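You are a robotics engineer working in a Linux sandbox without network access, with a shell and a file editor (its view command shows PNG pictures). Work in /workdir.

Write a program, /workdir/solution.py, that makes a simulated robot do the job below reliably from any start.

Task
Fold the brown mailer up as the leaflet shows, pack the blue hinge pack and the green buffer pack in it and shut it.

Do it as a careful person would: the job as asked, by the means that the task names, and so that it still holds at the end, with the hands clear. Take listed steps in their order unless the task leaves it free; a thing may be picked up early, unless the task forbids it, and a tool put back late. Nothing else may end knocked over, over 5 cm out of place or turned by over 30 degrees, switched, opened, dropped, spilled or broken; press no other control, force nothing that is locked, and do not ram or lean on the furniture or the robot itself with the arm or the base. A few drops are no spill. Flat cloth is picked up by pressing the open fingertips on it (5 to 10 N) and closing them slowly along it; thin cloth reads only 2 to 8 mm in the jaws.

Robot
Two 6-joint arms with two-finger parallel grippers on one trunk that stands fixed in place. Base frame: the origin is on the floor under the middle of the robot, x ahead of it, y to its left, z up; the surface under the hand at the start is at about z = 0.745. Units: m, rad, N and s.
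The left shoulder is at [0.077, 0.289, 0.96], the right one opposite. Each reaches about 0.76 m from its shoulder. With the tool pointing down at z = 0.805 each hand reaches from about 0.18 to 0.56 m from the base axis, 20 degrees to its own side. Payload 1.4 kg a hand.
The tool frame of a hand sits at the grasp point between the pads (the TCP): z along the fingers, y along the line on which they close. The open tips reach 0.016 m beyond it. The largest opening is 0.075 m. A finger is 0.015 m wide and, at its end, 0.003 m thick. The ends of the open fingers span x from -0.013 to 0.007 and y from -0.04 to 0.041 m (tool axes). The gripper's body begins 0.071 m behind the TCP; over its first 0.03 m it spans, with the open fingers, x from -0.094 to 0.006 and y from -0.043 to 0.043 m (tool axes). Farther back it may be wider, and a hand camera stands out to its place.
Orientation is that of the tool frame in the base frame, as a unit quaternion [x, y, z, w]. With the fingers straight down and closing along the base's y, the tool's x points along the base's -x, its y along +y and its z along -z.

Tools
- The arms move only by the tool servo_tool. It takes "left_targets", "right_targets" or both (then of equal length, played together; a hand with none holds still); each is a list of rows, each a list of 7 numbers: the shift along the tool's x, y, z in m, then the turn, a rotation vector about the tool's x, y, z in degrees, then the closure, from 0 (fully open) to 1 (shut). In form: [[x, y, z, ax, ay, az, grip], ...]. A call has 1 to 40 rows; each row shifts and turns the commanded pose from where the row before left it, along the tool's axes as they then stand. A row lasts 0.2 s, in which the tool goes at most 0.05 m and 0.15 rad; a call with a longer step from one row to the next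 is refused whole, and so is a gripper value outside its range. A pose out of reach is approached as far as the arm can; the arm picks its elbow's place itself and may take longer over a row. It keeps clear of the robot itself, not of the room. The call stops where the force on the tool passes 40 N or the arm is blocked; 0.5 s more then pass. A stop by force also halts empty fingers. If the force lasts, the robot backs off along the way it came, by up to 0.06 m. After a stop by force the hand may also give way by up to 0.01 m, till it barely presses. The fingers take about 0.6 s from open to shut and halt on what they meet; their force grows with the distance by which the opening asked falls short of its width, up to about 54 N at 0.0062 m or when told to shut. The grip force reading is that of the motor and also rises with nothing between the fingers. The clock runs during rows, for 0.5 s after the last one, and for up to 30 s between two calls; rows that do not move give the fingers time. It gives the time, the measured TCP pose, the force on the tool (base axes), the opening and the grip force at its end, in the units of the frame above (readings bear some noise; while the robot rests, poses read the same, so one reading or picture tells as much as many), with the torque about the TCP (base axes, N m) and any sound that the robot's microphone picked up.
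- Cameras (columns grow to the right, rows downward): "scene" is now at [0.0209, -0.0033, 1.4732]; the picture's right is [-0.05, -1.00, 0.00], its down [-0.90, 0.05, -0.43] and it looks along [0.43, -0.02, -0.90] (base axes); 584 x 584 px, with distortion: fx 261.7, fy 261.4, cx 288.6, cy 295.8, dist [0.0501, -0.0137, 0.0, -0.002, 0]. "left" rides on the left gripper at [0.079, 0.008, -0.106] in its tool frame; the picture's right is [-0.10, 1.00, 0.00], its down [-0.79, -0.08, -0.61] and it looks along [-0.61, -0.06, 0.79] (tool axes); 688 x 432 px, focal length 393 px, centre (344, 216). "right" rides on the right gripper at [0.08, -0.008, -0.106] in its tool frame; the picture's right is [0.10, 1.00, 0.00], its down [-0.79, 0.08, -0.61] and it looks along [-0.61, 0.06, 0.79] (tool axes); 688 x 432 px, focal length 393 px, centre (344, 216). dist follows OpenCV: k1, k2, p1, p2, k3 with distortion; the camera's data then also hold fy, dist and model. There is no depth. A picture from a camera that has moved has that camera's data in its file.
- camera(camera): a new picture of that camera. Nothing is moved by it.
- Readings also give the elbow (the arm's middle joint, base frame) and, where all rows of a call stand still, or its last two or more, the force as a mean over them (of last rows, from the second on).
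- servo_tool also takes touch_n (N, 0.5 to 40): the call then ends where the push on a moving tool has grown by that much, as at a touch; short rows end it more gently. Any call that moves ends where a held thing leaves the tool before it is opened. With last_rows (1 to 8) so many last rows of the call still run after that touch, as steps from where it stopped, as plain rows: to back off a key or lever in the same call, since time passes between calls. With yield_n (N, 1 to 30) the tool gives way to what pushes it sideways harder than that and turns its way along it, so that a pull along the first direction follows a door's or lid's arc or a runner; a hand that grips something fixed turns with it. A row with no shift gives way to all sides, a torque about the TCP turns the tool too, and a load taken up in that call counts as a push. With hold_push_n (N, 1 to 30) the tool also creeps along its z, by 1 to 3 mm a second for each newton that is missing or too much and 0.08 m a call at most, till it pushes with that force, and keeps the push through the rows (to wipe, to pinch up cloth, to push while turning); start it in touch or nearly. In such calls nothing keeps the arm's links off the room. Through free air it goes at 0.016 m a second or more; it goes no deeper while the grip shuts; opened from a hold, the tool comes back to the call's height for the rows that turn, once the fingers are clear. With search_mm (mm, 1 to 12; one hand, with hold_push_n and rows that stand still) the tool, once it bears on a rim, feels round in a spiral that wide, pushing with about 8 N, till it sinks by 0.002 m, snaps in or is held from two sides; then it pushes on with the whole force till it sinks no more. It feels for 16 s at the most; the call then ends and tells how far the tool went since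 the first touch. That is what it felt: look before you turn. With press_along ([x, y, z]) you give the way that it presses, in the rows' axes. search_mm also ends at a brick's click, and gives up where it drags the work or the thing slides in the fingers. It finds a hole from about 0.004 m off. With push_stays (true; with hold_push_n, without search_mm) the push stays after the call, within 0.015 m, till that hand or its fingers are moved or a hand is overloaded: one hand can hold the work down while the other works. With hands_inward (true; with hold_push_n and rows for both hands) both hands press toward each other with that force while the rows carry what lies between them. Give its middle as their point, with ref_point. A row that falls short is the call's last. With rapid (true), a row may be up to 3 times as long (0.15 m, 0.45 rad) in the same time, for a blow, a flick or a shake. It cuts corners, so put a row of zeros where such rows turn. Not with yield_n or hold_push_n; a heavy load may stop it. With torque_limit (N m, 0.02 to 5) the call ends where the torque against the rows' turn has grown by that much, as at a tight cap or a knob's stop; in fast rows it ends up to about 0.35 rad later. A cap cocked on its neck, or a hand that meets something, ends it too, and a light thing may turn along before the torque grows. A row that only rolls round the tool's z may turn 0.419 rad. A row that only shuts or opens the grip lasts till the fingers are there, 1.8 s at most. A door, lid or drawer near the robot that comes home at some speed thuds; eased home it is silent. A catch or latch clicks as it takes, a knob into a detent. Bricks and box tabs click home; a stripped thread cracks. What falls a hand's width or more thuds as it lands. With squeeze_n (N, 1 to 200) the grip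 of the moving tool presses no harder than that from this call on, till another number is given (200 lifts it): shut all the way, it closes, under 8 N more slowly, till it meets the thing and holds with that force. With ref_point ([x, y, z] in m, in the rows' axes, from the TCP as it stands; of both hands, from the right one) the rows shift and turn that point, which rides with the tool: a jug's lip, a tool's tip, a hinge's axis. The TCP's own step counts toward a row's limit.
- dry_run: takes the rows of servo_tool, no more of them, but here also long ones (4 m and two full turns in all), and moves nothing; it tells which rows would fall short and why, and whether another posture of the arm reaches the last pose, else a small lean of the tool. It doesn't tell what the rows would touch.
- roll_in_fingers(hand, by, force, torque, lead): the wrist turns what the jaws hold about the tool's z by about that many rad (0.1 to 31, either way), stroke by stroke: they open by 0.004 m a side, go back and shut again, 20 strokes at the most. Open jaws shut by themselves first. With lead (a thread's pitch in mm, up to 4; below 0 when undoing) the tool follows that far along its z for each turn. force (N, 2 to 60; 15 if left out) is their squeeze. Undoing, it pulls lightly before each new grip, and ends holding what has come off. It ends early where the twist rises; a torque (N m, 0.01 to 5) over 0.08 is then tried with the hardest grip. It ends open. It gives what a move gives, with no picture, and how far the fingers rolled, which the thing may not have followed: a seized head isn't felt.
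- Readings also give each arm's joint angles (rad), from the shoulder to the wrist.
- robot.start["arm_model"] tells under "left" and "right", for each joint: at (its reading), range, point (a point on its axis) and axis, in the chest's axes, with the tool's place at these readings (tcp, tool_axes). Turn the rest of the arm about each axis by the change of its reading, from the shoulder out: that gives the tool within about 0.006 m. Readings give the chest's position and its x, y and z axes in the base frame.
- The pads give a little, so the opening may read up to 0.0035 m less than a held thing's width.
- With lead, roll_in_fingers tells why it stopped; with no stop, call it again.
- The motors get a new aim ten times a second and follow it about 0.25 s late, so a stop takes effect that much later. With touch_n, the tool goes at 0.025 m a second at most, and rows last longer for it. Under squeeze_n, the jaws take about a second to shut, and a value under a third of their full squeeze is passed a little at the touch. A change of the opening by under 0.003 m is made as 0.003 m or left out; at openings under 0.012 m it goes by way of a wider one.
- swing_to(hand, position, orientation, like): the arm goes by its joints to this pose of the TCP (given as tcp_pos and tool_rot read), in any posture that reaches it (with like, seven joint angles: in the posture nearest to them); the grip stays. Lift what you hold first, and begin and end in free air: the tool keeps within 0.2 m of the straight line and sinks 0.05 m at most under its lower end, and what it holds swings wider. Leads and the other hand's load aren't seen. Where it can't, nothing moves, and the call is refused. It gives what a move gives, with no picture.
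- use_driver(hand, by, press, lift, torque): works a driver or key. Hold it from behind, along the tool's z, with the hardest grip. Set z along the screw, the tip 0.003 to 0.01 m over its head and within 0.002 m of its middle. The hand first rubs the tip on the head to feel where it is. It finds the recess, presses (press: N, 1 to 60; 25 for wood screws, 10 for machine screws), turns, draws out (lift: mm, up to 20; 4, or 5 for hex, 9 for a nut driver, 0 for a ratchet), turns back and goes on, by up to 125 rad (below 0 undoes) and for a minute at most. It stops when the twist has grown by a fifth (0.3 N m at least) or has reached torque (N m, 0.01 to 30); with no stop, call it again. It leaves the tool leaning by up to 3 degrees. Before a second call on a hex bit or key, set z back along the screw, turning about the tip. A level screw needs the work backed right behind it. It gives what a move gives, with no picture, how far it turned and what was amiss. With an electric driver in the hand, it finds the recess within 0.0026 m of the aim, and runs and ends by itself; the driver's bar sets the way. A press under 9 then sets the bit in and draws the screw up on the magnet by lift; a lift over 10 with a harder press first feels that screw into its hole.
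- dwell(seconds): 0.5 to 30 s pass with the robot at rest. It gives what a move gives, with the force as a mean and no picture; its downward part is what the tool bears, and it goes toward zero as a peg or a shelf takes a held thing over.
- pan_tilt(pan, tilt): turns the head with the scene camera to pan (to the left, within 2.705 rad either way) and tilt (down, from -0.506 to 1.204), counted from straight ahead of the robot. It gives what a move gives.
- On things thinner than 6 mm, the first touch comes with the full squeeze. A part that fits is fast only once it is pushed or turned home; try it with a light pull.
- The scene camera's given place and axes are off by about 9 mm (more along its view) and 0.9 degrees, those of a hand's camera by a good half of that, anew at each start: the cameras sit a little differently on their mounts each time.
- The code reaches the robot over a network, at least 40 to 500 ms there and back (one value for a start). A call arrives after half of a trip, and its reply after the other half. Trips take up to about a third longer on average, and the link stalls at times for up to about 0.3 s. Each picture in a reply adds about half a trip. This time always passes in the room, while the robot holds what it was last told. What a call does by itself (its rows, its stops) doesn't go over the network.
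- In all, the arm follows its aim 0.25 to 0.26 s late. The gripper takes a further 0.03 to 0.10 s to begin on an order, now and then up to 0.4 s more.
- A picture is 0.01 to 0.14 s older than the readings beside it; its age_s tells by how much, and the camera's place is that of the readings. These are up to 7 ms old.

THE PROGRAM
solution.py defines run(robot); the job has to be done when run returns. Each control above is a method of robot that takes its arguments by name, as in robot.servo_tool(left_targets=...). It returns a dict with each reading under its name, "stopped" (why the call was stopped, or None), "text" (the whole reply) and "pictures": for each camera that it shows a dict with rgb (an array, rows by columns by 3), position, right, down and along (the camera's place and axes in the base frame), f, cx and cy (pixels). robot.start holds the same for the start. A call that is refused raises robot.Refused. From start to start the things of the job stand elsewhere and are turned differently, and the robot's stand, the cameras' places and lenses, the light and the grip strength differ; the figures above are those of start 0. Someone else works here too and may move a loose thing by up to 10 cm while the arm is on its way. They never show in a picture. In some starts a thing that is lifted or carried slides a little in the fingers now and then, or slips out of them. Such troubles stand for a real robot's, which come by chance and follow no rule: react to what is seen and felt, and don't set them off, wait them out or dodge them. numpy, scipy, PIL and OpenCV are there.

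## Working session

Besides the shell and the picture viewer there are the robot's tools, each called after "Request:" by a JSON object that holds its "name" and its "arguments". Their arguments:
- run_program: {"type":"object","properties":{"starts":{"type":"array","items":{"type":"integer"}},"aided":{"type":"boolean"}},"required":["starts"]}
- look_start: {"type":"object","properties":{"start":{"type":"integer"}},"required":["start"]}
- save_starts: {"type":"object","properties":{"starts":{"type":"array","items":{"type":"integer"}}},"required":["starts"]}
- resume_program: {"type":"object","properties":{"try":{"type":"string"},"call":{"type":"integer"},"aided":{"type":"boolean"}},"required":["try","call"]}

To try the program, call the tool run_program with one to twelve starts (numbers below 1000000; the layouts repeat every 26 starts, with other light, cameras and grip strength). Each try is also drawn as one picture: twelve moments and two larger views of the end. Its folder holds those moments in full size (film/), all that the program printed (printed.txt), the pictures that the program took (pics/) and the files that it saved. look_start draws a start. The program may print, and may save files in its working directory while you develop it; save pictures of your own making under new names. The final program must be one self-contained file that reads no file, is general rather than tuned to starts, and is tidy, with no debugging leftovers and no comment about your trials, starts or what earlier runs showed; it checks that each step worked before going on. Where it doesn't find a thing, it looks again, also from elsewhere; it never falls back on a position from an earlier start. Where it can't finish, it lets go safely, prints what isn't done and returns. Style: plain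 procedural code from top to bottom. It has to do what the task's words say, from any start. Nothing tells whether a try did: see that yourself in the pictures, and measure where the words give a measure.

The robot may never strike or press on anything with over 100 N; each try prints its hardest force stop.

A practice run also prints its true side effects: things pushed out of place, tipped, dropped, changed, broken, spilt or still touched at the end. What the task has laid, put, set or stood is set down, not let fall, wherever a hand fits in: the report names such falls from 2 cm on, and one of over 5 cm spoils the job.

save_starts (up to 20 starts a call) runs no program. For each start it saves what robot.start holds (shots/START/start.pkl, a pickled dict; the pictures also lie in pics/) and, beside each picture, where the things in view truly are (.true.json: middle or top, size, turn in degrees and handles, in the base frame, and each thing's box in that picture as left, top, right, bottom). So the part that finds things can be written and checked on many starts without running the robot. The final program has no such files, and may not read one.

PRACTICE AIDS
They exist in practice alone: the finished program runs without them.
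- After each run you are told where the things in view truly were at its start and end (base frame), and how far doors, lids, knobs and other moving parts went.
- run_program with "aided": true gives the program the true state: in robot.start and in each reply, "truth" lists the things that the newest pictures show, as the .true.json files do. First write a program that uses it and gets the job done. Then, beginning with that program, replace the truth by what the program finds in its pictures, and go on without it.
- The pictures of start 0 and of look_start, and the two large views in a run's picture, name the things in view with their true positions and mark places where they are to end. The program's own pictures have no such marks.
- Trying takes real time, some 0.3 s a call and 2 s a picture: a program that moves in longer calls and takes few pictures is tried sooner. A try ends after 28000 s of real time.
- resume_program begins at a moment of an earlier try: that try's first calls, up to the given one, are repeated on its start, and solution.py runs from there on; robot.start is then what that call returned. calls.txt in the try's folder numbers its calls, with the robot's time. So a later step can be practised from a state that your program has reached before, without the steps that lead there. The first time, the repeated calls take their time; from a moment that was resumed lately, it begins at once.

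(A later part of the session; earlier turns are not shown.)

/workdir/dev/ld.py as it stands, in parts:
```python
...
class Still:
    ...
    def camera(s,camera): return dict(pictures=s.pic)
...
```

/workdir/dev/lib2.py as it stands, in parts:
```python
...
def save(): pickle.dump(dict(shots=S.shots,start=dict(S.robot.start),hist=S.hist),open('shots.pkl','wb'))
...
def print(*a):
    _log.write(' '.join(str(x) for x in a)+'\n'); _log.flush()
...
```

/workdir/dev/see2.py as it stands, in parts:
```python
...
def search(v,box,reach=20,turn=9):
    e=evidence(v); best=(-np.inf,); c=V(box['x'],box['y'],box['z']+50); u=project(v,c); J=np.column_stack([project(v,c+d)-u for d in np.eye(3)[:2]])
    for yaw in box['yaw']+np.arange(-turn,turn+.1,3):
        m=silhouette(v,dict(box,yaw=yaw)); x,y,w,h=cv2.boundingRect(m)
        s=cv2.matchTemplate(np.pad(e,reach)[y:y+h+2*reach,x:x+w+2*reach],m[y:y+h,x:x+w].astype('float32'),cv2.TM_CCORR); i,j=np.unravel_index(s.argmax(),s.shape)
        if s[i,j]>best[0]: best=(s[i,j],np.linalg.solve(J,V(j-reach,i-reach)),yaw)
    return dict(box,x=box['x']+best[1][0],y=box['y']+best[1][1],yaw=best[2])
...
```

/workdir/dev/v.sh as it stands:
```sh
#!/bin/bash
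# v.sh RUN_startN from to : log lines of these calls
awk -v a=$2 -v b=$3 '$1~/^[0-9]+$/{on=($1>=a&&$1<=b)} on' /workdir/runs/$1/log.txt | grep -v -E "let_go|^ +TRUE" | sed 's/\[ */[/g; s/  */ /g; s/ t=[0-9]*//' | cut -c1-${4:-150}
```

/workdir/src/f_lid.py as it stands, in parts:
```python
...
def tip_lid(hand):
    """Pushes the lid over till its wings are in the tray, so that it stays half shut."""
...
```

View /tmp/a.png

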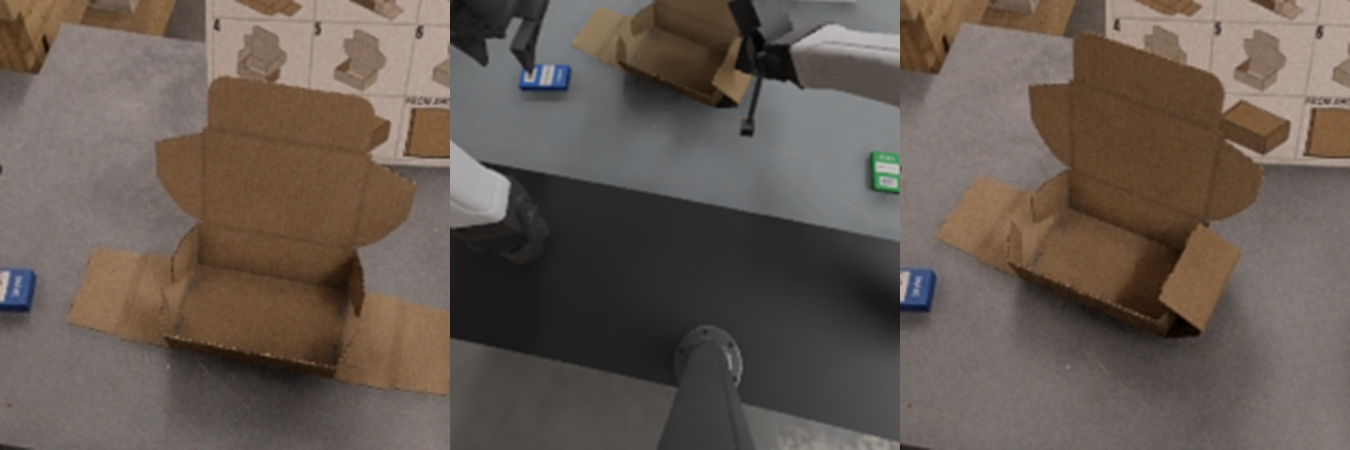

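Request:
{"name": "resume_program", "arguments": {"try": "086_start212", "call": 199, "aided": true}}

```text
start 212: the program ran to its end; ended at 525 s after 2 calls; force stops 0; side effects: spares mailer right side is still touched; spares mailer right inner is still touched; spares mailer does not stay where it was left; picture: runs/088_start212/film.png
truly, at the start (base frame, m): brown mailer middle [0.325, 0.075, 0.746], turned -90.0 degrees; blue hinge pack middle [0.386, 0.435, 0.755], turned -170.0 degrees; brown mailer inside top [0.329, 0.075, 0.748], turned -90.0 degrees; green buffer pack middle [0.31, -0.275, 0.754], turned -87.0 degrees; brown mailer left outer wall middle [0.325, 0.217, 0.746], turned to 0.0 degrees (shut 90.0, open 0.0); brown mailer left wall top middle [0.325, 0.255, 0.746], turned to 0.0 degrees (shut 90.0, open 0.0); brown mailer left inner wall middle [0.325, 0.292, 0.746], turned to 0.0 degrees (shut 90.0, open 0.0); brown mailer left back ear middle [0.424, 0.21, 0.746], turned to 0.0 degrees (shut 90.0, open 0.0); brown mailer left front ear middle [0.226, 0.21, 0.746], turned to -0.0 degrees (shut 90.0, open 0.0); brown mailer back wall middle [0.426, 0.075, 0.746], turned to -0.0 degrees (shut 90.0, open 0.0); brown mailer front wall middle [0.225, 0.075, 0.746], turned to 0.0 degrees (shut 90.0, open 0.0); brown mailer left lid wing middle [0.526, 0.198, 0.746], turned to 0.0 degrees (shut 90.0, open 0.0); brown mailer lid middle [0.524, 0.075, 0.746], turned to 0.0 degrees (shut 90.0, open 0.0); brown mailer right inner wall middle [0.325, -0.142, 0.746], turned to 0.0 degrees (shut 90.0, open 0.0); brown mailer right outer wall middle [0.325, -0.067, 0.746], turned to 0.0 degrees (shut 90.0, open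 0.0); brown mailer right back ear middle [0.424, -0.06, 0.746], turned to 0.0 degrees (shut 90.0, open 0.0)
truly, at the end (base frame, m): brown mailer middle [0.421, 0.096, 0.747], turned -91.0 degrees; blue hinge pack middle [0.386, 0.435, 0.755], turned -170.0 degrees; brown mailer inside top [0.425, 0.096, 0.749], turned -91.0 degrees; green buffer pack middle [0.31, -0.275, 0.754], turned -87.0 degrees; brown mailer right inner wall middle [0.419, 0.002, 0.784], turned to 78.9 degrees (shut 90.0, open 0.0); brown mailer right outer wall middle [0.419, -0.013, 0.782], turned to 89.1 degrees (shut 90.0, open 0.0); brown mailer right front ear middle [0.38, -0.008, 0.783], turned to 89.5 degrees (shut 90.0, open 0.0); brown mailer right wall top middle [0.419, -0.009, 0.816], turned to 87.1 degrees (shut 90.0, open 0.0); brown mailer right back ear middle [0.458, -0.01, 0.783], turned to 89.5 degrees (shut 90.0, open 0.0); brown mailer front wall middle [0.352, 0.098, 0.781], turned to 85.5 degrees (shut 90.0, open 0.0); brown mailer back wall middle [0.49, 0.095, 0.781], turned to 85.6 degrees (shut 90.0, open 0.0); brown mailer right lid wing middle [0.496, -0.028, 0.882], turned to 0.0 degrees (shut 90.0, open 0.0); brown mailer lid middle [0.499, 0.095, 0.88], turned to -0.4 degrees (shut 90.0, open 0.0); brown mailer left front ear middle [0.382, 0.216, 0.781], turned to 63.0 degrees (shut 90.0, open 0.0); brown mailer left back ear middle [0.465, 0.211, 0.781], turned to 68.8 degrees (shut 90.0, open 0.0); brown mailer tuck flap middle [0.506, 0.095, 0.975], turned to -0.0 degrees (shut 90.0, open 0.0)
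truly, parts that move: brown mailer left outer wall turns from 90 (shut) to 0 (open) degrees: 0 at the start, 0 to 0.9 on the way, 0.3 at the end; brown mailer left wall top turns from 90 (shut) to 0 (open) degrees: 0 at the start, 0 to 0.7 on the way, 0.6 at the end; brown mailer left inner wall turns from 90 (shut) to 0 (open) degrees: 0 at the start, 0 to 0.5 on the way, 0.5 at the end; brown mailer left back ear turns from 90 (shut) to 0 (open) degrees: 0 at the start, -1.1 to 132.2 on the way, 68.8 at the end; brown mailer left front ear turns from 90 (shut) to 0 (open) degrees: -0 at the start, -3.2 to 127.3 on the way, 63 at the end; brown mailer back wall turns from 90 (shut) to 0 (open) degrees: -0 at the start, -0 to 142.8 on the way, 85.6 at the end; brown mailer front wall turns from 90 (shut) to 0 (open) degrees: 0 at the start, 0 to 136.9 on the way, 85.5 at the end; brown mailer left lid wing turns from 90 (shut) to 0 (open) degrees: 0 at the start, 0 to 0 on the way, 0 at the end
{'right_tcp_pos': [0.4023, 0.0006, 0.7897], 'right_tool_rot': [0.045, 0.963, 0.06, 0.259], 'right_ft_force': [-0.3, -2.6, 3.7], 'right_moment': [0.78, 0.05, 0.12], 'right_opening': 0.0195, 'right_finger_force': 49.9}
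```

```bash
cd /workdir && python3 - <<'E'
from PIL import Image
import glob
fs=sorted(glob.glob('runs/088_start212/pics/*right.png')); print(fs)
Image.open(fs[-1]).save('/tmp/a.png')
E
grep -n "" runs/088_start212/calls.txt | tail -4
```

```text
['runs/088_start212/pics/241_right.png']
198:198 520.4 s swing_to
199:199 524.6 s servo_tool
200:200 524.7 s camera
201:201 524.9 s camera
```

Request:
{"name": "resume_program", "arguments": {"try": "086_start212", "call": 204, "aided": true}}

```text
start 212: the program ran to its end; ended at 532 s after 2 calls; force stops 0; side effects: spares mailer is still touched; spares mailer right side is still touched; spares mailer right inner is still touched; picture: runs/089_start212/film.png
truly, at the start (base frame, m): brown mailer middle [0.325, 0.075, 0.746], turned -90.0 degrees; blue hinge pack middle [0.386, 0.435, 0.755], turned -170.0 degrees; brown mailer inside top [0.329, 0.075, 0.748], turned -90.0 degrees; green buffer pack middle [0.31, -0.275, 0.754], turned -87.0 degrees; brown mailer left outer wall middle [0.325, 0.217, 0.746], turned to 0.0 degrees (shut 90.0, open 0.0); brown mailer left wall top middle [0.325, 0.255, 0.746], turned to 0.0 degrees (shut 90.0, open 0.0); brown mailer left inner wall middle [0.325, 0.292, 0.746], turned to 0.0 degrees (shut 90.0, open 0.0); brown mailer left back ear middle [0.424, 0.21, 0.746], turned to 0.0 degrees (shut 90.0, open 0.0); brown mailer left front ear middle [0.226, 0.21, 0.746], turned to -0.0 degrees (shut 90.0, open 0.0); brown mailer back wall middle [0.426, 0.075, 0.746], turned to -0.0 degrees (shut 90.0, open 0.0); brown mailer front wall middle [0.225, 0.075, 0.746], turned to 0.0 degrees (shut 90.0, open 0.0); brown mailer left lid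 wing middle [0.526, 0.198, 0.746], turned to 0.0 degrees (shut 90.0, open 0.0); brown mailer lid middle [0.524, 0.075, 0.746], turned to 0.0 degrees (shut 90.0, open 0.0); brown mailer right inner wall middle [0.325, -0.142, 0.746], turned to 0.0 degrees (shut 90.0, open 0.0); brown mailer right outer wall middle [0.325, -0.067, 0.746], turned to 0.0 degrees (shut 90.0, open 0.0); brown mailer right back ear middle [0.424, -0.06, 0.746], turned to 0.0 degrees (shut 90.0, open 0.0)
truly, at the end (base frame, m): brown mailer middle [0.41, 0.082, 0.746], turned -91.0 degrees; blue hinge pack middle [0.386, 0.435, 0.755], turned -170.0 degrees; brown mailer inside top [0.414, 0.082, 0.748], turned -91.0 degrees; green buffer pack middle [0.31, -0.275, 0.754], turned -87.0 degrees; brown mailer right inner wall middle [0.408, -0.017, 0.783], turned to 105.4 degrees (shut 90.0, open 0.0); brown mailer right outer wall middle [0.408, -0.026, 0.781], turned to 89.6 degrees (shut 90.0, open 0.0); brown mailer right front ear middle [0.369, -0.022, 0.782], turned to 89.6 degrees (shut 90.0, open 0.0); brown mailer right wall top middle [0.408, -0.023, 0.816], turned to 70.2 degrees (shut 90.0, open 0.0); brown mailer front wall middle [0.341, 0.084, 0.78], turned to 85.0 degrees (shut 90.0, open 0.0); brown mailer back wall middle [0.48, 0.081, 0.781], turned to 85.6 degrees (shut 90.0, open 0.0); brown mailer right lid wing middle [0.485, -0.042, 0.88], turned to 0.0 degrees (shut 90.0, open 0.0); brown mailer lid middle [0.488, 0.081, 0.879], turned to -0.4 degrees (shut 90.0, open 0.0); brown mailer left front ear middle [0.37, 0.202, 0.781], turned to 63.0 degrees (shut 90.0, open 0.0); brown mailer left back ear middle [0.454, 0.197, 0.781], turned to 68.8 degrees (shut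 90.0, open 0.0); brown mailer tuck flap middle [0.496, 0.08, 0.974], turned to -0.0 degrees (shut 90.0, open 0.0); brown mailer left inner wall middle [0.415, 0.299, 0.748], turned to 0.4 degrees (shut 90.0, open 0.0)
truly, parts that move: brown mailer left outer wall turns from 90 (shut) to 0 (open) degrees: 0 at the start, 0 to 0.4 on the way, 0.4 at the end; brown mailer left wall top turns from 90 (shut) to 0 (open) degrees: 0 at the start, 0 to 0 on the way, 0 at the end; brown mailer left inner wall turns from 90 (shut) to 0 (open) degrees: 0 at the start, 0 to 0.4 on the way, 0.4 at the end; brown mailer left back ear turns from 90 (shut) to 0 (open) degrees: 0 at the start, 0 to 68.8 on the way, 68.8 at the end; brown mailer left front ear turns from 90 (shut) to 0 (open) degrees: -0 at the start, -0 to 63 on the way, 63 at the end; brown mailer back wall turns from 90 (shut) to 0 (open) degrees: -0 at the start, -0 to 85.6 on the way, 85.6 at the end; brown mailer front wall turns from 90 (shut) to 0 (open) degrees: 0 at the start, 0 to 85.5 on the way, 85 at the end; brown mailer left lid wing turns from 90 (shut) to 0 (open) degrees: 0 at the start, 0 to 0 on the way, 0 at the end
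{'right_tcp_pos': [0.3871, -0.0195, 0.7807], 'right_tool_rot': [0.034, 0.971, 0.018, 0.234], 'right_ft_force': [-1.0, -0.8, 24.7], 'right_moment': [0.08, -0.11, -0.1], 'right_opening': 0.0125, 'right_finger_force': 15.5}
```

Request:
{"name": "resume_program", "arguments": {"try": "086_start212", "call": 208, "aided": true}}

```text
start 212: the program ran to its end; ended at 539 s after 2 calls; force stops 1, the hardest at 40 N; side effects: none; picture: runs/090_start212/film.png
truly, at the start (base frame, m): brown mailer middle [0.325, 0.075, 0.746], turned -90.0 degrees; blue hinge pack middle [0.386, 0.435, 0.755], turned -170.0 degrees; brown mailer inside top [0.329, 0.075, 0.748], turned -90.0 degrees; green buffer pack middle [0.31, -0.275, 0.754], turned -87.0 degrees; brown mailer left outer wall middle [0.325, 0.217, 0.746], turned to 0.0 degrees (shut 90.0, open 0.0); brown mailer left wall top middle [0.325, 0.255, 0.746], turned to 0.0 degrees (shut 90.0, open 0.0); brown mailer left inner wall middle [0.325, 0.292, 0.746], turned to 0.0 degrees (shut 90.0, open 0.0); brown mailer left back ear middle [0.424, 0.21, 0.746], turned to 0.0 degrees (shut 90.0, open 0.0); brown mailer left front ear middle [0.226, 0.21, 0.746], turned to -0.0 degrees (shut 90.0, open 0.0); brown mailer back wall middle [0.426, 0.075, 0.746], turned to -0.0 degrees (shut 90.0, open 0.0); brown mailer front wall middle [0.225, 0.075, 0.746], turned to 0.0 degrees (shut 90.0, open 0.0); brown mailer left lid wing middle [0.526, 0.198, 0.746], turned to 0.0 degrees (shut 90.0, open 0.0); brown mailer lid middle [0.524, 0.075, 0.746], turned to 0.0 degrees (shut 90.0, open 0.0); brown mailer right inner wall middle [0.325, -0.142, 0.746], turned to 0.0 degrees (shut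 90.0, open 0.0); brown mailer right outer wall middle [0.325, -0.067, 0.746], turned to 0.0 degrees (shut 90.0, open 0.0); brown mailer right back ear middle [0.424, -0.06, 0.746], turned to 0.0 degrees (shut 90.0, open 0.0)
truly, at the end (base frame, m): brown mailer middle [0.473, 0.144, 0.746], turned -100.0 degrees; blue hinge pack middle [0.386, 0.435, 0.755], turned -170.0 degrees; brown mailer inside top [0.477, 0.144, 0.748], turned -100.0 degrees; green buffer pack middle [0.31, -0.275, 0.754], turned -87.0 degrees; brown mailer right inner wall middle [0.453, 0.029, 0.817], turned to 61.6 degrees (shut 90.0, open 0.0); brown mailer right wall top middle [0.448, -0.003, 0.804], turned to 47.9 degrees (shut 90.0, open 0.0); brown mailer right front ear middle [0.413, 0.043, 0.783], turned to 80.5 degrees (shut 90.0, open 0.0); brown mailer right outer wall middle [0.451, 0.017, 0.773], turned to 52.1 degrees (shut 90.0, open 0.0); brown mailer right lid wing middle [0.536, 0.009, 0.879], turned to 0.0 degrees (shut 90.0, open 0.0); brown mailer lid middle [0.556, 0.13, 0.878], turned to -0.6 degrees (shut 90.0, open 0.0); brown mailer front wall middle [0.402, 0.156, 0.78], turned to 81.1 degrees (shut 90.0, open 0.0); brown mailer back wall middle [0.543, 0.132, 0.78], turned to 82.6 degrees (shut 90.0, open 0.0); brown mailer tuck flap middle [0.569, 0.128, 0.973], turned to 0.0 degrees (shut 90.0, open 0.0); brown mailer left front ear middle [0.448, 0.269, 0.783], turned to 63.0 degrees (shut 90.0, open 0.0); brown mailer left back ear middle [0.534, 0.251, 0.783], turned to 68.8 degrees (shut 90.0, open 0.0); brown mailer left lid wing middle [0.576, 0.251, 0.879], turned to 0.0 degrees (shut 90.0, open 0.0)
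truly, parts that move: brown mailer left outer wall turns from 90 (shut) to 0 (open) degrees: 0 at the start, 0 to 0 on the way, 0 at the end; brown mailer left wall top turns from 90 (shut) to 0 (open) degrees: 0 at the start, 0 to 0.5 on the way, 0.5 at the end; brown mailer left inner wall turns from 90 (shut) to 0 (open) degrees: 0 at the start, 0 to 0.7 on the way, 0.7 at the end; brown mailer left back ear turns from 90 (shut) to 0 (open) degrees: 0 at the start, 0 to 68.8 on the way, 68.8 at the end; brown mailer left front ear turns from 90 (shut) to 0 (open) degrees: -0 at the start, -0 to 63 on the way, 63 at the end; brown mailer back wall turns from 90 (shut) to 0 (open) degrees: -0 at the start, -0 to 85.6 on the way, 82.6 at the end; brown mailer front wall turns from 90 (shut) to 0 (open) degrees: 0 at the start, 0 to 85.1 on the way, 81.1 at the end; brown mailer left lid wing turns from 90 (shut) to 0 (open) degrees: 0 at the start, 0 to 0 on the way, 0 at the end
{'right_tcp_pos': [0.441, 0.0182, 0.8632], 'right_tool_rot': [0.068, 0.924, 0.11, 0.36], 'right_ft_force': [0.5, 1.3, -0.9], 'right_mean force': [0.99, 1.19, -0.47], 'right_moment': [0.07, 0.0, -0.01], 'right_opening': 0.0, 'right_finger_force': 41.2}
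```

```bash
cd /workdir && cat > solution.py <<'E'
def run(robot):
    r=robot.start
    print(r['stopped'], '|', r['text'][:1200])
E
```

```text
(no output)
```

Request:
{"name": "resume_program", "arguments": {"try": "086_start212", "call": 205}}

```text
start 212: the program ran to its end; ended at 534 s after 0 calls; force stops 1, the hardest at 40 N; side effects: spares mailer is still touched; spares mailer right side is still touched; spares mailer right inner is still touched; picture: runs/091_start212/film.png
truly, at the start (base frame, m): brown mailer middle [0.325, 0.075, 0.746], turned -90.0 degrees; blue hinge pack middle [0.386, 0.435, 0.755], turned -170.0 degrees; brown mailer inside top [0.329, 0.075, 0.748], turned -90.0 degrees; green buffer pack middle [0.31, -0.275, 0.754], turned -87.0 degrees; brown mailer left outer wall middle [0.325, 0.217, 0.746], turned to 0.0 degrees (shut 90.0, open 0.0); brown mailer left wall top middle [0.325, 0.255, 0.746], turned to 0.0 degrees (shut 90.0, open 0.0); brown mailer left inner wall middle [0.325, 0.292, 0.746], turned to 0.0 degrees (shut 90.0, open 0.0); brown mailer left back ear middle [0.424, 0.21, 0.746], turned to 0.0 degrees (shut 90.0, open 0.0); brown mailer left front ear middle [0.226, 0.21, 0.746], turned to -0.0 degrees (shut 90.0, open 0.0); brown mailer back wall middle [0.426, 0.075, 0.746], turned to -0.0 degrees (shut 90.0, open 0.0); brown mailer front wall middle [0.225, 0.075, 0.746], turned to 0.0 degrees (shut 90.0, open 0.0); brown mailer left lid wing middle [0.526, 0.198, 0.746], turned to 0.0 degrees (shut 90.0, open 0.0); brown mailer lid middle [0.524, 0.075, 0.746], turned to 0.0 degrees (shut 90.0, open 0.0); brown mailer right inner wall middle [0.325, -0.142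, 0.746], turned to 0.0 degrees (shut 90.0, open 0.0); brown mailer right outer wall middle [0.325, -0.067, 0.746], turned to 0.0 degrees (shut 90.0, open 0.0); brown mailer right back ear middle [0.424, -0.06, 0.746], turned to 0.0 degrees (shut 90.0, open 0.0)
truly, at the end (base frame, m): brown mailer middle [0.412, 0.083, 0.747], turned -91.0 degrees; blue hinge pack middle [0.386, 0.435, 0.755], turned -170.0 degrees; brown mailer inside top [0.416, 0.082, 0.749], turned -91.0 degrees; green buffer pack middle [0.31, -0.275, 0.754], turned -87.0 degrees; brown mailer right outer wall middle [0.409, -0.026, 0.782], turned to 89.8 degrees (shut 90.0, open 0.0); brown mailer right inner wall middle [0.409, -0.019, 0.784], turned to 106.2 degrees (shut 90.0, open 0.0); brown mailer right front ear middle [0.37, -0.022, 0.782], turned to 89.6 degrees (shut 90.0, open 0.0); brown mailer right wall top middle [0.409, -0.023, 0.816], turned to 74.0 degrees (shut 90.0, open 0.0); brown mailer front wall middle [0.342, 0.084, 0.78], turned to 84.8 degrees (shut 90.0, open 0.0); brown mailer back wall middle [0.48, 0.081, 0.782], turned to 85.5 degrees (shut 90.0, open 0.0); brown mailer right lid wing middle [0.485, -0.041, 0.882], turned to 0.0 degrees (shut 90.0, open 0.0); brown mailer lid middle [0.487, 0.081, 0.881], turned to -0.3 degrees (shut 90.0, open 0.0); brown mailer left front ear middle [0.371, 0.202, 0.782], turned to 63.0 degrees (shut 90.0, open 0.0); brown mailer left back ear middle [0.455, 0.198, 0.783], turned to 68.8 degrees (shut 90.0, open 0.0); brown mailer left inner wall middle [0.416, 0.299, 0.748], turned to 0.3 degrees (shut 90.0, open 0.0); brown mailer left outer wall middle [0.414, 0.225, 0.747], turned to 0.0 degrees (shut 90.0, open 0.0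)
truly, parts that move: brown mailer left outer wall turns from 90 (shut) to 0 (open) degrees: 0 at the start, 0 to 0 on the way, 0 at the end; brown mailer left wall top turns from 90 (shut) to 0 (open) degrees: 0 at the start, 0 to 0 on the way, 0 at the end; brown mailer left inner wall turns from 90 (shut) to 0 (open) degrees: 0 at the start, 0 to 0.4 on the way, 0.3 at the end; brown mailer left back ear turns from 90 (shut) to 0 (open) degrees: 0 at the start, 0 to 68.8 on the way, 68.8 at the end; brown mailer left front ear turns from 90 (shut) to 0 (open) degrees: -0 at the start, -0 to 63 on the way, 63 at the end; brown mailer back wall turns from 90 (shut) to 0 (open) degrees: -0 at the start, -0 to 85.6 on the way, 85.5 at the end; brown mailer front wall turns from 90 (shut) to 0 (open) degrees: 0 at the start, 0 to 85.1 on the way, 84.8 at the end; brown mailer left lid wing turns from 90 (shut) to 0 (open) degrees: 0 at the start, 0 to 0 on the way, 0 at the end
stopped (right hand): the force on the tool passed its limit at 40 N (the readings are from after the stop); the commanded pose is now the measured one | time_s: 534.3
left_tcp_pos: [0.3021, 0.4017, 0.9471]
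left_tool_rot: [0.003, 1.0, 0.013, 0.027]
left_ft_force: [-0.1, 0.8, -0.1]
left_mean force: [0.96, 0.23, 0.11]
left_moment: [0.03, -0.02, 0.02]
left_opening: 0.0746
left_finger_force: 0.2
left_joint angles: [-0.337, 0.073, 0.0, 1.871, 1.136, 1.576, -0.344]
left_elbow: [0.0969, 0.313, 1.2231]
right_tcp_pos: [0.3911, -0.0168, 0.7678]
right_tool_rot: [0.039, 0.97, 0.021, 0.241]
right_ft_force: [0.3, 0.8, 0.0]
right_mean force: [-0.76, -0.25, 22.9]
right_moment: [0.09, 0.1, -0.05]
right_opening: 0.0092
right_finger_force: 14.5
right_joint angles: [0.757, 0.663, 0.0, 1.855, 0.239, 1.881, 0.778]
right_elbow: [0.193, -0.175, 1.1681]
chest position: [0.0, -0.0001, 0.9598]
chest axes: [[1.0, 0.0, 0.0], [0.0, 1.0, 0.0], [0.0, 0.0, 1.0]]
head pan, tilt: [0.19, 1.141]
stops so far: 1, the hardest at 40 N
stopped (right hand): the force on the tool passed its limit at 40 N (the readings are from after the stop); the commanded pose is now the measured one
```

```bash
cd /workdir && cat > solution.py <<'E'
def run(robot):
    r=robot.start
    print(r['stopped'], {k:r[k] for k in r if ('tcp' in k or 'ft_' in k)})
    robot.camera(camera='right'); robot.camera(camera='scene'); robot.camera(camera='left')
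E
grep -h -A1 -E "^  ! [0-9]+ stopped" runs/07[5-9]*/log.txt runs/08*/log.txt | grep -B1 " wait " | head; awk '/== STEP 10/{on=1} /== STEP 14/{on=0} on' runs/087_start221/log.txt | grep -E "SURVEY|TRUE|FAILED|tip_lid|fold_tuck|steady" | sed 's/\[ */[/g; s/  */ /g; s/ t=[0-9]*//; s/B=8. F=8. //g; s/ [lr][bf]e=[0-9]*//g; s/ [lr]O=90//g' | cut -c1-135
```

```text
== STEP 10 fold_tuck left call 367
368 SURVEY centre_mailer:3 at 412 -4 0.8 moved 0 0 q=0.89 miss=786 extra=0 F=88 B=89 Lid=1 
 TRUE box [0 -1 0] -0 lI=90 lT=90 rI=92 rT=87 rW=-1
372 l fold_tuck:4 [66 65 230] e [0 -1 0] 0 F [2 1 1] op 44 | box [0 -1 0] -0 
373 l fold_tuck:5 [65 66 229] e [-2 0 -1] 0 F [0 1 0] op 2 | box [0 -1 1] -0 
374 l fold_tuck:6 [91 61 177] e [8 -5 2] 3 F [0 -2 7] op 3 | box [1 -1 2] -1 B=85 Lid=-14 Tuck=136
376 l fold_tuck:8 [23 64 199] e [-5 -2 -3] 2 F [1 2 0] op 2 | box [-1 -1 1] -0 B=91 Lid=4 Tuck=76
377 l fold_tuck:9 [27 66 202] e [-1 0 0] 1 F [1 0 -1] op 37 | box [-1 -1 0] -0 Lid=1
378 l fold_tuck:10 [36 171 212] e [1 1 7] 2 F [0 1 1] op 37 | box [-1 -1 0] -0 
386 SURVEY fold_tuck:13 at 411 -3 1.3 moved -1 1 q=0.91 miss=797 extra=0 F=88 B=90 Lid=1 Tuck=45 
 TRUE box [-1 -2 0] 0 B=91 F=89 Tuck=76 lI=90 lT=90 rI=92 rT=87 rW=-1
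386 FAILED the tuck flap has not stayed bent
391 SURVEY centre_mailer:3 at 411 -3 1.3 moved 0 -0 q=0.90 miss=798 extra=0 F=88 B=90 Lid=1 Tuck=45 
 TRUE box [-1 -2 0] 0 B=91 F=89 Tuck=76 lI=90 lT=90 rI=92 rT=87 rW=-1
395 l fold_tuck:4 [43 67 214] e [-1 1 -6] 1 F [-2 2 0] op 46 | box [0 2 2] -1 Lid=-2 Tuck=79 rT=89
396 l fold_tuck:5 [51 68 225] e [7 2 4] 2 F [-1 5 2] op 2 | box [0 2 2] -1 Lid=-6 Tuck=54
397 l fold_tuck:6 [90 63 173] e [7 -3 -1] 3 F [-1 -1 5] op 3 | box [1 2 4] -2 B=85 Lid=-17 Tuck=139
399 l fold_tuck:8 [25 67 203] e [-3 1 0] 1 F [0 2 -3] op 2 | box [-1 1 2] -1 B=91 Lid=0 Tuck=81
400 l fold_tuck:9 [26 66 203] e [-2 0 0] 0 F [0 0 -1] op 37 | box [-1 1 1] -1 Lid=-4
401 l fold_tuck:10 [37 170 208] e [1 0 4] 0 F [0 -1 -2] op 37 | box [-1 1 1] -1 
409 SURVEY fold_tuck:13 at 410 -0 1.3 moved -0 3 q=0.88 miss=784 extra=0 F=88 B=89 Lid=1 Tuck=75 
 TRUE box [-1 -1 0] 0 B=91 F=90 Lid=-4 Tuck=81 lI=90 lT=90 rI=92 rT=88 rW=-1
410 SURVEY centre_mailer:3 at 410 -0 1.3 moved -0 0 q=0.90 miss=785 extra=0 F=88 B=89 Lid=1 Tuck=75 
 TRUE box [0 -1 0] 0 B=91 F=90 Lid=-4 Tuck=81 lI=90 lT=90 rI=92 rT=88 rW=-1
411 r steady:4 [-30 106 85] e [0 0 -1] 0 F [1 0 0] op 6 | box [0 -1 0] 0 
412 r steady:5 [-33 107 70] e [-3 1 -1] 1 F [0 -2 10] op 5 | box [0 -1 0] 0 
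413 r steady:7 [-41 111 62] e [-11 5 -9] 3 F [0 -1 24] op 5 | box [0 -1 0] 0 
432 SURVEY fold_wing:22 at 417 -4 -2.2 moved 7 -4 q=0.87 miss=774 extra=0 F=88 B=89 Lid=1 Tuck=75 lW=84 
 TRUE box [0 -2 0] -0 B=91 F=90 Lid=-3 Tuck=81 lI=90 lT=90 lW=84 rI=92 rT=88 rW=-1
433 SURVEY centre_mailer:3 at 417 -4 -2.2 moved -0 -0 q=0.90 miss=773 extra=0 F=88 B=89 Lid=1 Tuck=75 lW=84 
 TRUE box [0 -2 0] -0 B=91 F=90 Lid=-3 Tuck=81 lI=90 lT=90 lW=84 rI=92 rT=88 rW=-1
434 l steady:4 [-31 106 85] e [-1 0 -1] 0 F [0 0 0] op 4 | box [0 -2 0] -0 
435 l steady:5 [-32 107 71] e [-2 1 0] 1 F [-2 2 10] op 4 | box [0 -2 0] -0 
436 l steady:7 [-37 112 64] e [-7 6 -7] 2 F [-2 2 27] op 4 | box [0 -2 0] -0 
455 SURVEY fold_wing:22 at 418 -5 -2.7 moved 1 -0 q=0.90 miss=796 extra=0 F=88 B=88 Lid=1 Tuck=75 lW=84 rW=91 
 TRUE box [-1 -2 0] 0 B=91 F=90 Lid=-5 Tuck=81 lI=90 lT=90 lW=84 rI=92 rT=88 rW=95
== STEP 13 tip_lid right call 455
456 SURVEY tip_lid:2 at 417 -5 -2.6 moved -0 -0 q=0.88 miss=800 extra=0 F=88 B=87 Lid=1 Tuck=75 lW=84 rW=91 
 TRUE box [-1 -1 0] 0 B=91 F=90 Lid=-5 Tuck=81 lI=90 lT=90 lW=84 rI=92 rT=88 rW=95
457 l steady:4 [14 106 86] e [-1 0 0] 0 F [-2 2 1] op 6 | box [-1 -1 0] 0 
458 l steady:5 [12 108 70] e [-3 2 -1] 1 F [0 1 10] op 6 | box [-1 -1 0] 0 
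459 l steady:7 [6 112 63] e [-9 6 -8] 3 F [-2 3 28] op 7 | box [-1 -1 0] 0 
460 r tip_lid:5 [85 30 169] e [0 0 1] 0 F [-3 0 -1] op 0 | box [-1 -1 0] 0 
461 r tip_lid:6 [-28 33 111] e [-5 3 -4] 1 F [2 0 2] op 0 | box [-1 -1 0] 0 Lid=67 lI=86 lT=94 lW=89
463 r tip_lid:8 [13 121 207] e [0 1 2] 0 F [0 1 -1] op 0 | box [-1 -1 0] 0 Lid=41
469 SURVEY measure_lid:2 at 418 -5 -2.9 moved 0 -1 q=0.92 miss=118 extra=0 F=88 B=91 Lid=89 Tuck=75 lW=84 rW=91 
 TRUE box [-1 -1 0] 1 B=91 F=90 Lid=41 Tuck=81 lI=86 lT=93 lW=88 rI=92 rT=88 rW=95
```

Request:
{"name": "resume_program", "arguments": {"try": "086_start221", "call": 433}}

```text
start 221: the program ran to its end; ended at 1093 s after 3 calls; force stops 0; side effects: none; picture: runs/092_start221/film.png
truly, at the start (base frame, m): brown mailer middle [0.425, 0.125, 0.746], turned -90.0 degrees; blue hinge pack middle [0.457, 0.447, 0.755], turned -93.0 degrees; brown mailer inside top [0.429, 0.125, 0.748], turned -90.0 degrees; green buffer pack middle [0.494, -0.211, 0.754], turned -84.0 degrees; brown mailer left inner wall middle [0.425, 0.342, 0.746], turned to 0.0 degrees (shut 90.0, open 0.0); brown mailer right inner wall middle [0.425, -0.092, 0.746], turned to 0.0 degrees (shut 90.0, open 0.0); brown mailer left wall top middle [0.425, 0.305, 0.746], turned to 0.0 degrees (shut 90.0, open 0.0); brown mailer left front ear middle [0.326, 0.26, 0.746], turned to -0.0 degrees (shut 90.0, open 0.0); brown mailer right wall top middle [0.425, -0.055, 0.746], turned to 0.0 degrees (shut 90.0, open 0.0); brown mailer left outer wall middle [0.425, 0.267, 0.746], turned to 0.0 degrees (shut 90.0, open 0.0); brown mailer right front ear middle [0.326, -0.01, 0.746], turned to -0.0 degrees (shut 90.0, open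 0.0)
truly, at the end (base frame, m): brown mailer middle [0.408, 0.006, 0.746], turned -91.0 degrees; blue hinge pack middle [0.414, 0.046, 0.758], turned -90.0 degrees; brown mailer inside top [0.412, 0.006, 0.748], turned -91.0 degrees; green buffer pack middle [0.414, -0.031, 0.757], turned -90.0 degrees; brown mailer right wall top middle [0.407, -0.099, 0.815], turned to 87.7 degrees (shut 90.0, open 0.0); brown mailer right lid wing middle [0.45, -0.089, 0.881], turned to 94.2 degrees (shut 90.0, open 0.0); brown mailer right outer wall middle [0.407, -0.102, 0.781], turned to 89.6 degrees (shut 90.0, open 0.0); brown mailer right inner wall middle [0.407, -0.095, 0.781], turned to 91.7 degrees (shut 90.0, open 0.0); brown mailer left wall top middle [0.409, 0.111, 0.815], turned to 89.9 degrees (shut 90.0, open 0.0); brown mailer left lid wing middle [0.452, 0.107, 0.881], turned to 81.4 degrees (shut 90.0, open 0.0); brown mailer left outer wall middle [0.409, 0.115, 0.781], turned to 89.6 degrees (shut 90.0, open 0.0); brown mailer left inner wall middle [0.409, 0.108, 0.781], turned to 89.5 degrees (shut 90.0, open 0.0); brown mailer tuck flap middle [0.448, 0.006, 0.952], turned to 76.6 degrees (shut 90.0, open 0.0); brown mailer front wall middle [0.342, 0.007, 0.78], turned to 89.5 degrees (shut 90.0, open 0.0); brown mailer lid middle [0.476, 0.005, 0.879], turned to -1.1 degrees (shut 90.0, open 0.0)
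truly, parts that move: brown mailer left inner wall turns from 90 (shut) to 0 (open) degrees: 0 at the start, 0 to 108.1 on the way, 89.5 at the end; brown mailer right inner wall turns from 90 (shut) to 0 (open) degrees: 0 at the start, 0 to 109.6 on the way, 91.7 at the end; brown mailer left wall top turns from 90 (shut) to 0 (open) degrees: 0 at the start, 0 to 94.1 on the way, 89.9 at the end; brown mailer left front ear turns from 90 (shut) to 0 (open) degrees: -0 at the start, -4.9 to 151.5 on the way, 89.6 at the end; brown mailer right wall top turns from 90 (shut) to 0 (open) degrees: 0 at the start, -0.2 to 90.7 on the way, 87.7 at the end; brown mailer left outer wall turns from 90 (shut) to 0 (open) degrees: 0 at the start, -0.1 to 90.4 on the way, 89.6 at the end; brown mailer right front ear turns from 90 (shut) to 0 (open) degrees: -0 at the start, -4.9 to 121.3 on the way, 89.6 at the end; brown mailer left back ear turns from 90 (shut) to 0 (open) degrees: 0 at the start, -1.1 to 155.7 on the way, 89.6 at the end
None {'left_tcp_pos': [0.2637, 0.4003, 0.9495], 'left_tool_rot': [-0.027, 0.998, -0.011, -0.056], 'left_ft_force': [-1.0, 0.0, 0.2], 'left_moment': [0.02, -0.01, 0.04], 'left_opening': 0.075, 'left_finger_force': 0.0, 'left_joint angles': [-0.382, 0.096, 0.0, 1.871, 1.286, 1.588, -0.328], 'left_elbow': [0.102, 0.3169, 1.2229], 'right_tcp_pos': [0.2949, -0.3913, 0.9456], 'right_ft_force': [-1.0, 0.0, 0.1]}
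```

```bash
cd /workdir && python3 - <<'E'
import glob,re
for d in sorted(glob.glob('runs/083*')+glob.glob('runs/085*')+glob.glob('runs/087*')):
    t=open(d+'/log.txt').read()
    m=re.search(r'SURVEY tip_lid.*\n.*',t)
    if not m: continue
    a,b=m[0].split('\n'); g=lambda s,k:(re.search(' '+k+r'=(-?\d+)',s) or [0,'-'])[1]
    sq=re.findall(r'fold_wing:16 .*?e (\[.*?\]).*?op (\d+).*?W=(\d+)',t)
    print(d[14:], *['%s %s/%s'%(k,g(a,k),g(b,k)) for k in ('lW','rW','Tuck')],'Lid',g(b,'Lid'),' '.join('%s op%s W%s'%(re.sub(' +',' ',e),o,w) for e,o,w in sq))
E
dev/v.sh 087_start221 414 427 140 | cut -d' ' -f2-
```

```text
101 lW 87/89 rW 86/87 Tuck 76/76 Lid -1 [ 3 5 -3] op15 W163 [ 4 10 0] op16 W147
103 lW 90/92 rW 91/96 Tuck 76/77 Lid -1 [ 1 4 -4] op16 W156 [ 2 4 -2] op17 W158
104 lW 89/91 rW 90/94 Tuck 76/75 Lid - [ 3 6 -2] op16 W156 [ 2 7 -1] op14 W158
105 lW 90/93 rW 87/89 Tuck 76/75 Lid - [ 0 5 -3] op16 W157 [9 8 1] op15 W149
106 lW 90/93 rW 89/93 Tuck 76/76 Lid -1 [ 2 6 -1] op16 W157 [ 4 3 -1] op17 W158
107 lW 90/93 rW 90/94 Tuck 76/76 Lid -1 [ 2 6 -2] op16 W157 [ 0 6 -2] op16 W157
108 lW 89/93 rW 89/93 Tuck 76/76 Lid - [ 6 8 -1] op17 W151 [ 2 6 -2] op15 W157
112 lW 91/94 rW 88/91 Tuck 76/74 Lid -1 [-2 4 -3] op17 W159 [ 1 7 -3] op16 W155
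114 lW 90/93 rW 88/91 Tuck 76/75 Lid -1 [ 2 7 -3] op16 W156 [ 2 7 -1] op16 W153
115 lW 88/90 rW 88/91 Tuck 76/76 Lid -1 [5 7 0] op16 W153 [4 7 0] op16 W153
119 lW 91/93 rW 88/90 Tuck 76/76 Lid -1 [ 3 6 -2] op16 W158 [ 2 8 -3] op16 W152
120 lW 91/94 rW 90/94 Tuck 76/74 Lid -1 [ 3 6 -2] op14 W158 [ 1 6 -1] op16 W157
121 lW 90/94 rW 90/95 Tuck 76/77 Lid -1 [ 5 6 -1] op17 W154 [ 1 7 -1] op14 W159
122 lW 90/92 rW 90/94 Tuck 76/74 Lid -1 [ 1 4 -1] op16 W157 [ 1 6 -3] op16 W157
123 lW 90/94 rW 89/93 Tuck 76/72 Lid - [ 3 8 -2] op14 W157 [ 7 7 -1] op14 W156
124 lW 91/96 rW 88/91 Tuck 76/75 Lid - [ 1 4 -3] op17 W157 [ 2 6 -2] op16 W153
125 lW 91/94 rW 87/90 Tuck 76/76 Lid - [ 3 7 -2] op14 W158 [ 3 9 -1] op16 W151
126 lW 91/94 rW 89/92 Tuck 76/75 Lid -1 [ 1 6 -1] op16 W158 [ 2 7 -1] op16 W154
127 lW 89/91 rW 85/87 Tuck 76/73 Lid - [ 2 6 -2] op16 W155 [ 5 10 0] op16 W146
128 lW 87/89 rW 90/93 Tuck 76/75 Lid -1 [ 3 10 -4] op16 W149 [ 0 5 -1] op16 W158
129 lW 91/95 rW 90/95 Tuck 76/77 Lid -1 [ 2 6 -2] op14 W159 [ 1 5 -2] op16 W159
130 lW 89/93 rW 89/91 Tuck 76/76 Lid - [ 1 4 -2] op16 W158 [ 3 8 -2] op16 W154
131 lW 90/93 rW 85/87 Tuck 76/75 Lid - [ 1 7 -2] op16 W157 [6 7 1] op16 W149
212 lW 89/92 rW 86/89 Tuck 76/76 Lid - [ 5 9 -2] op14 W155 [4 8 1] op16 W152
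221 lW 84/84 rW 91/95 Tuck 75/81 Lid -5 [ 9 13 0] op14 W141 [ 2 6 -3] op16 W159
l fold_wing:6 [65 130 142] e [-2 1 0] 0 F [2 0 -1] op 45 | box [0 -1 0] 0 
l fold_wing:7 [65 130 142] e [-2 1 0] 0 F [0 1 0] op 2 | box [0 -1 0] 0 Lid=-1
l fold_wing:8 [33 101 142] e [-2 -1 0] 0 F [-2 1 2] op 2 | box [1 -2 0] -1 B=89 Lid=1 lW=81
wait 8 | box [1 -2 0] -1 
l fold_wing:10 [41 118 140] e [-2 -1 -2] 1 F [0 -1 0] op 2 | box [1 -2 0] -1 Lid=-1 lW=45
l fold_wing:11 [42 118 142] e [-1 -2 0] 0 F [-2 -1 0] op 30 | box [1 -2 0] -1 Lid=-4
l fold_wing:12 [0 178 144] e [1 0 2] 1 F [1 0 0] op 30 | box [1 -2 0] -1 
l fold_wing:14 [78 135 128] e [2 1 0] 0 F [2 1 -1] op 39 | box [1 -2 0] -1 
l fold_wing:15 [56 86 127] e [0 5 -1] 1 F [-1 2 1] op 39 | box [1 -2 0] -1 lW=107
l fold_wing:16 [69 76 128] e [9 13 0] 2 F [0 4 1] op 14 | box [5 -5 1] -4 B=91 Lid=-1 lW=141
wait 10 | box [6 -6 1] -4 
l fold_wing:18 [56 106 126] e [0 1 -2] 0 F [-3 -1 1] op 46 | box [6 -6 0] -4 Lid=-3 lW=84
l fold_wing:19 [57 187 149] e [1 2 1] 0 F [-2 -1 -1] op 46 | box [6 -6 0] -4 
```

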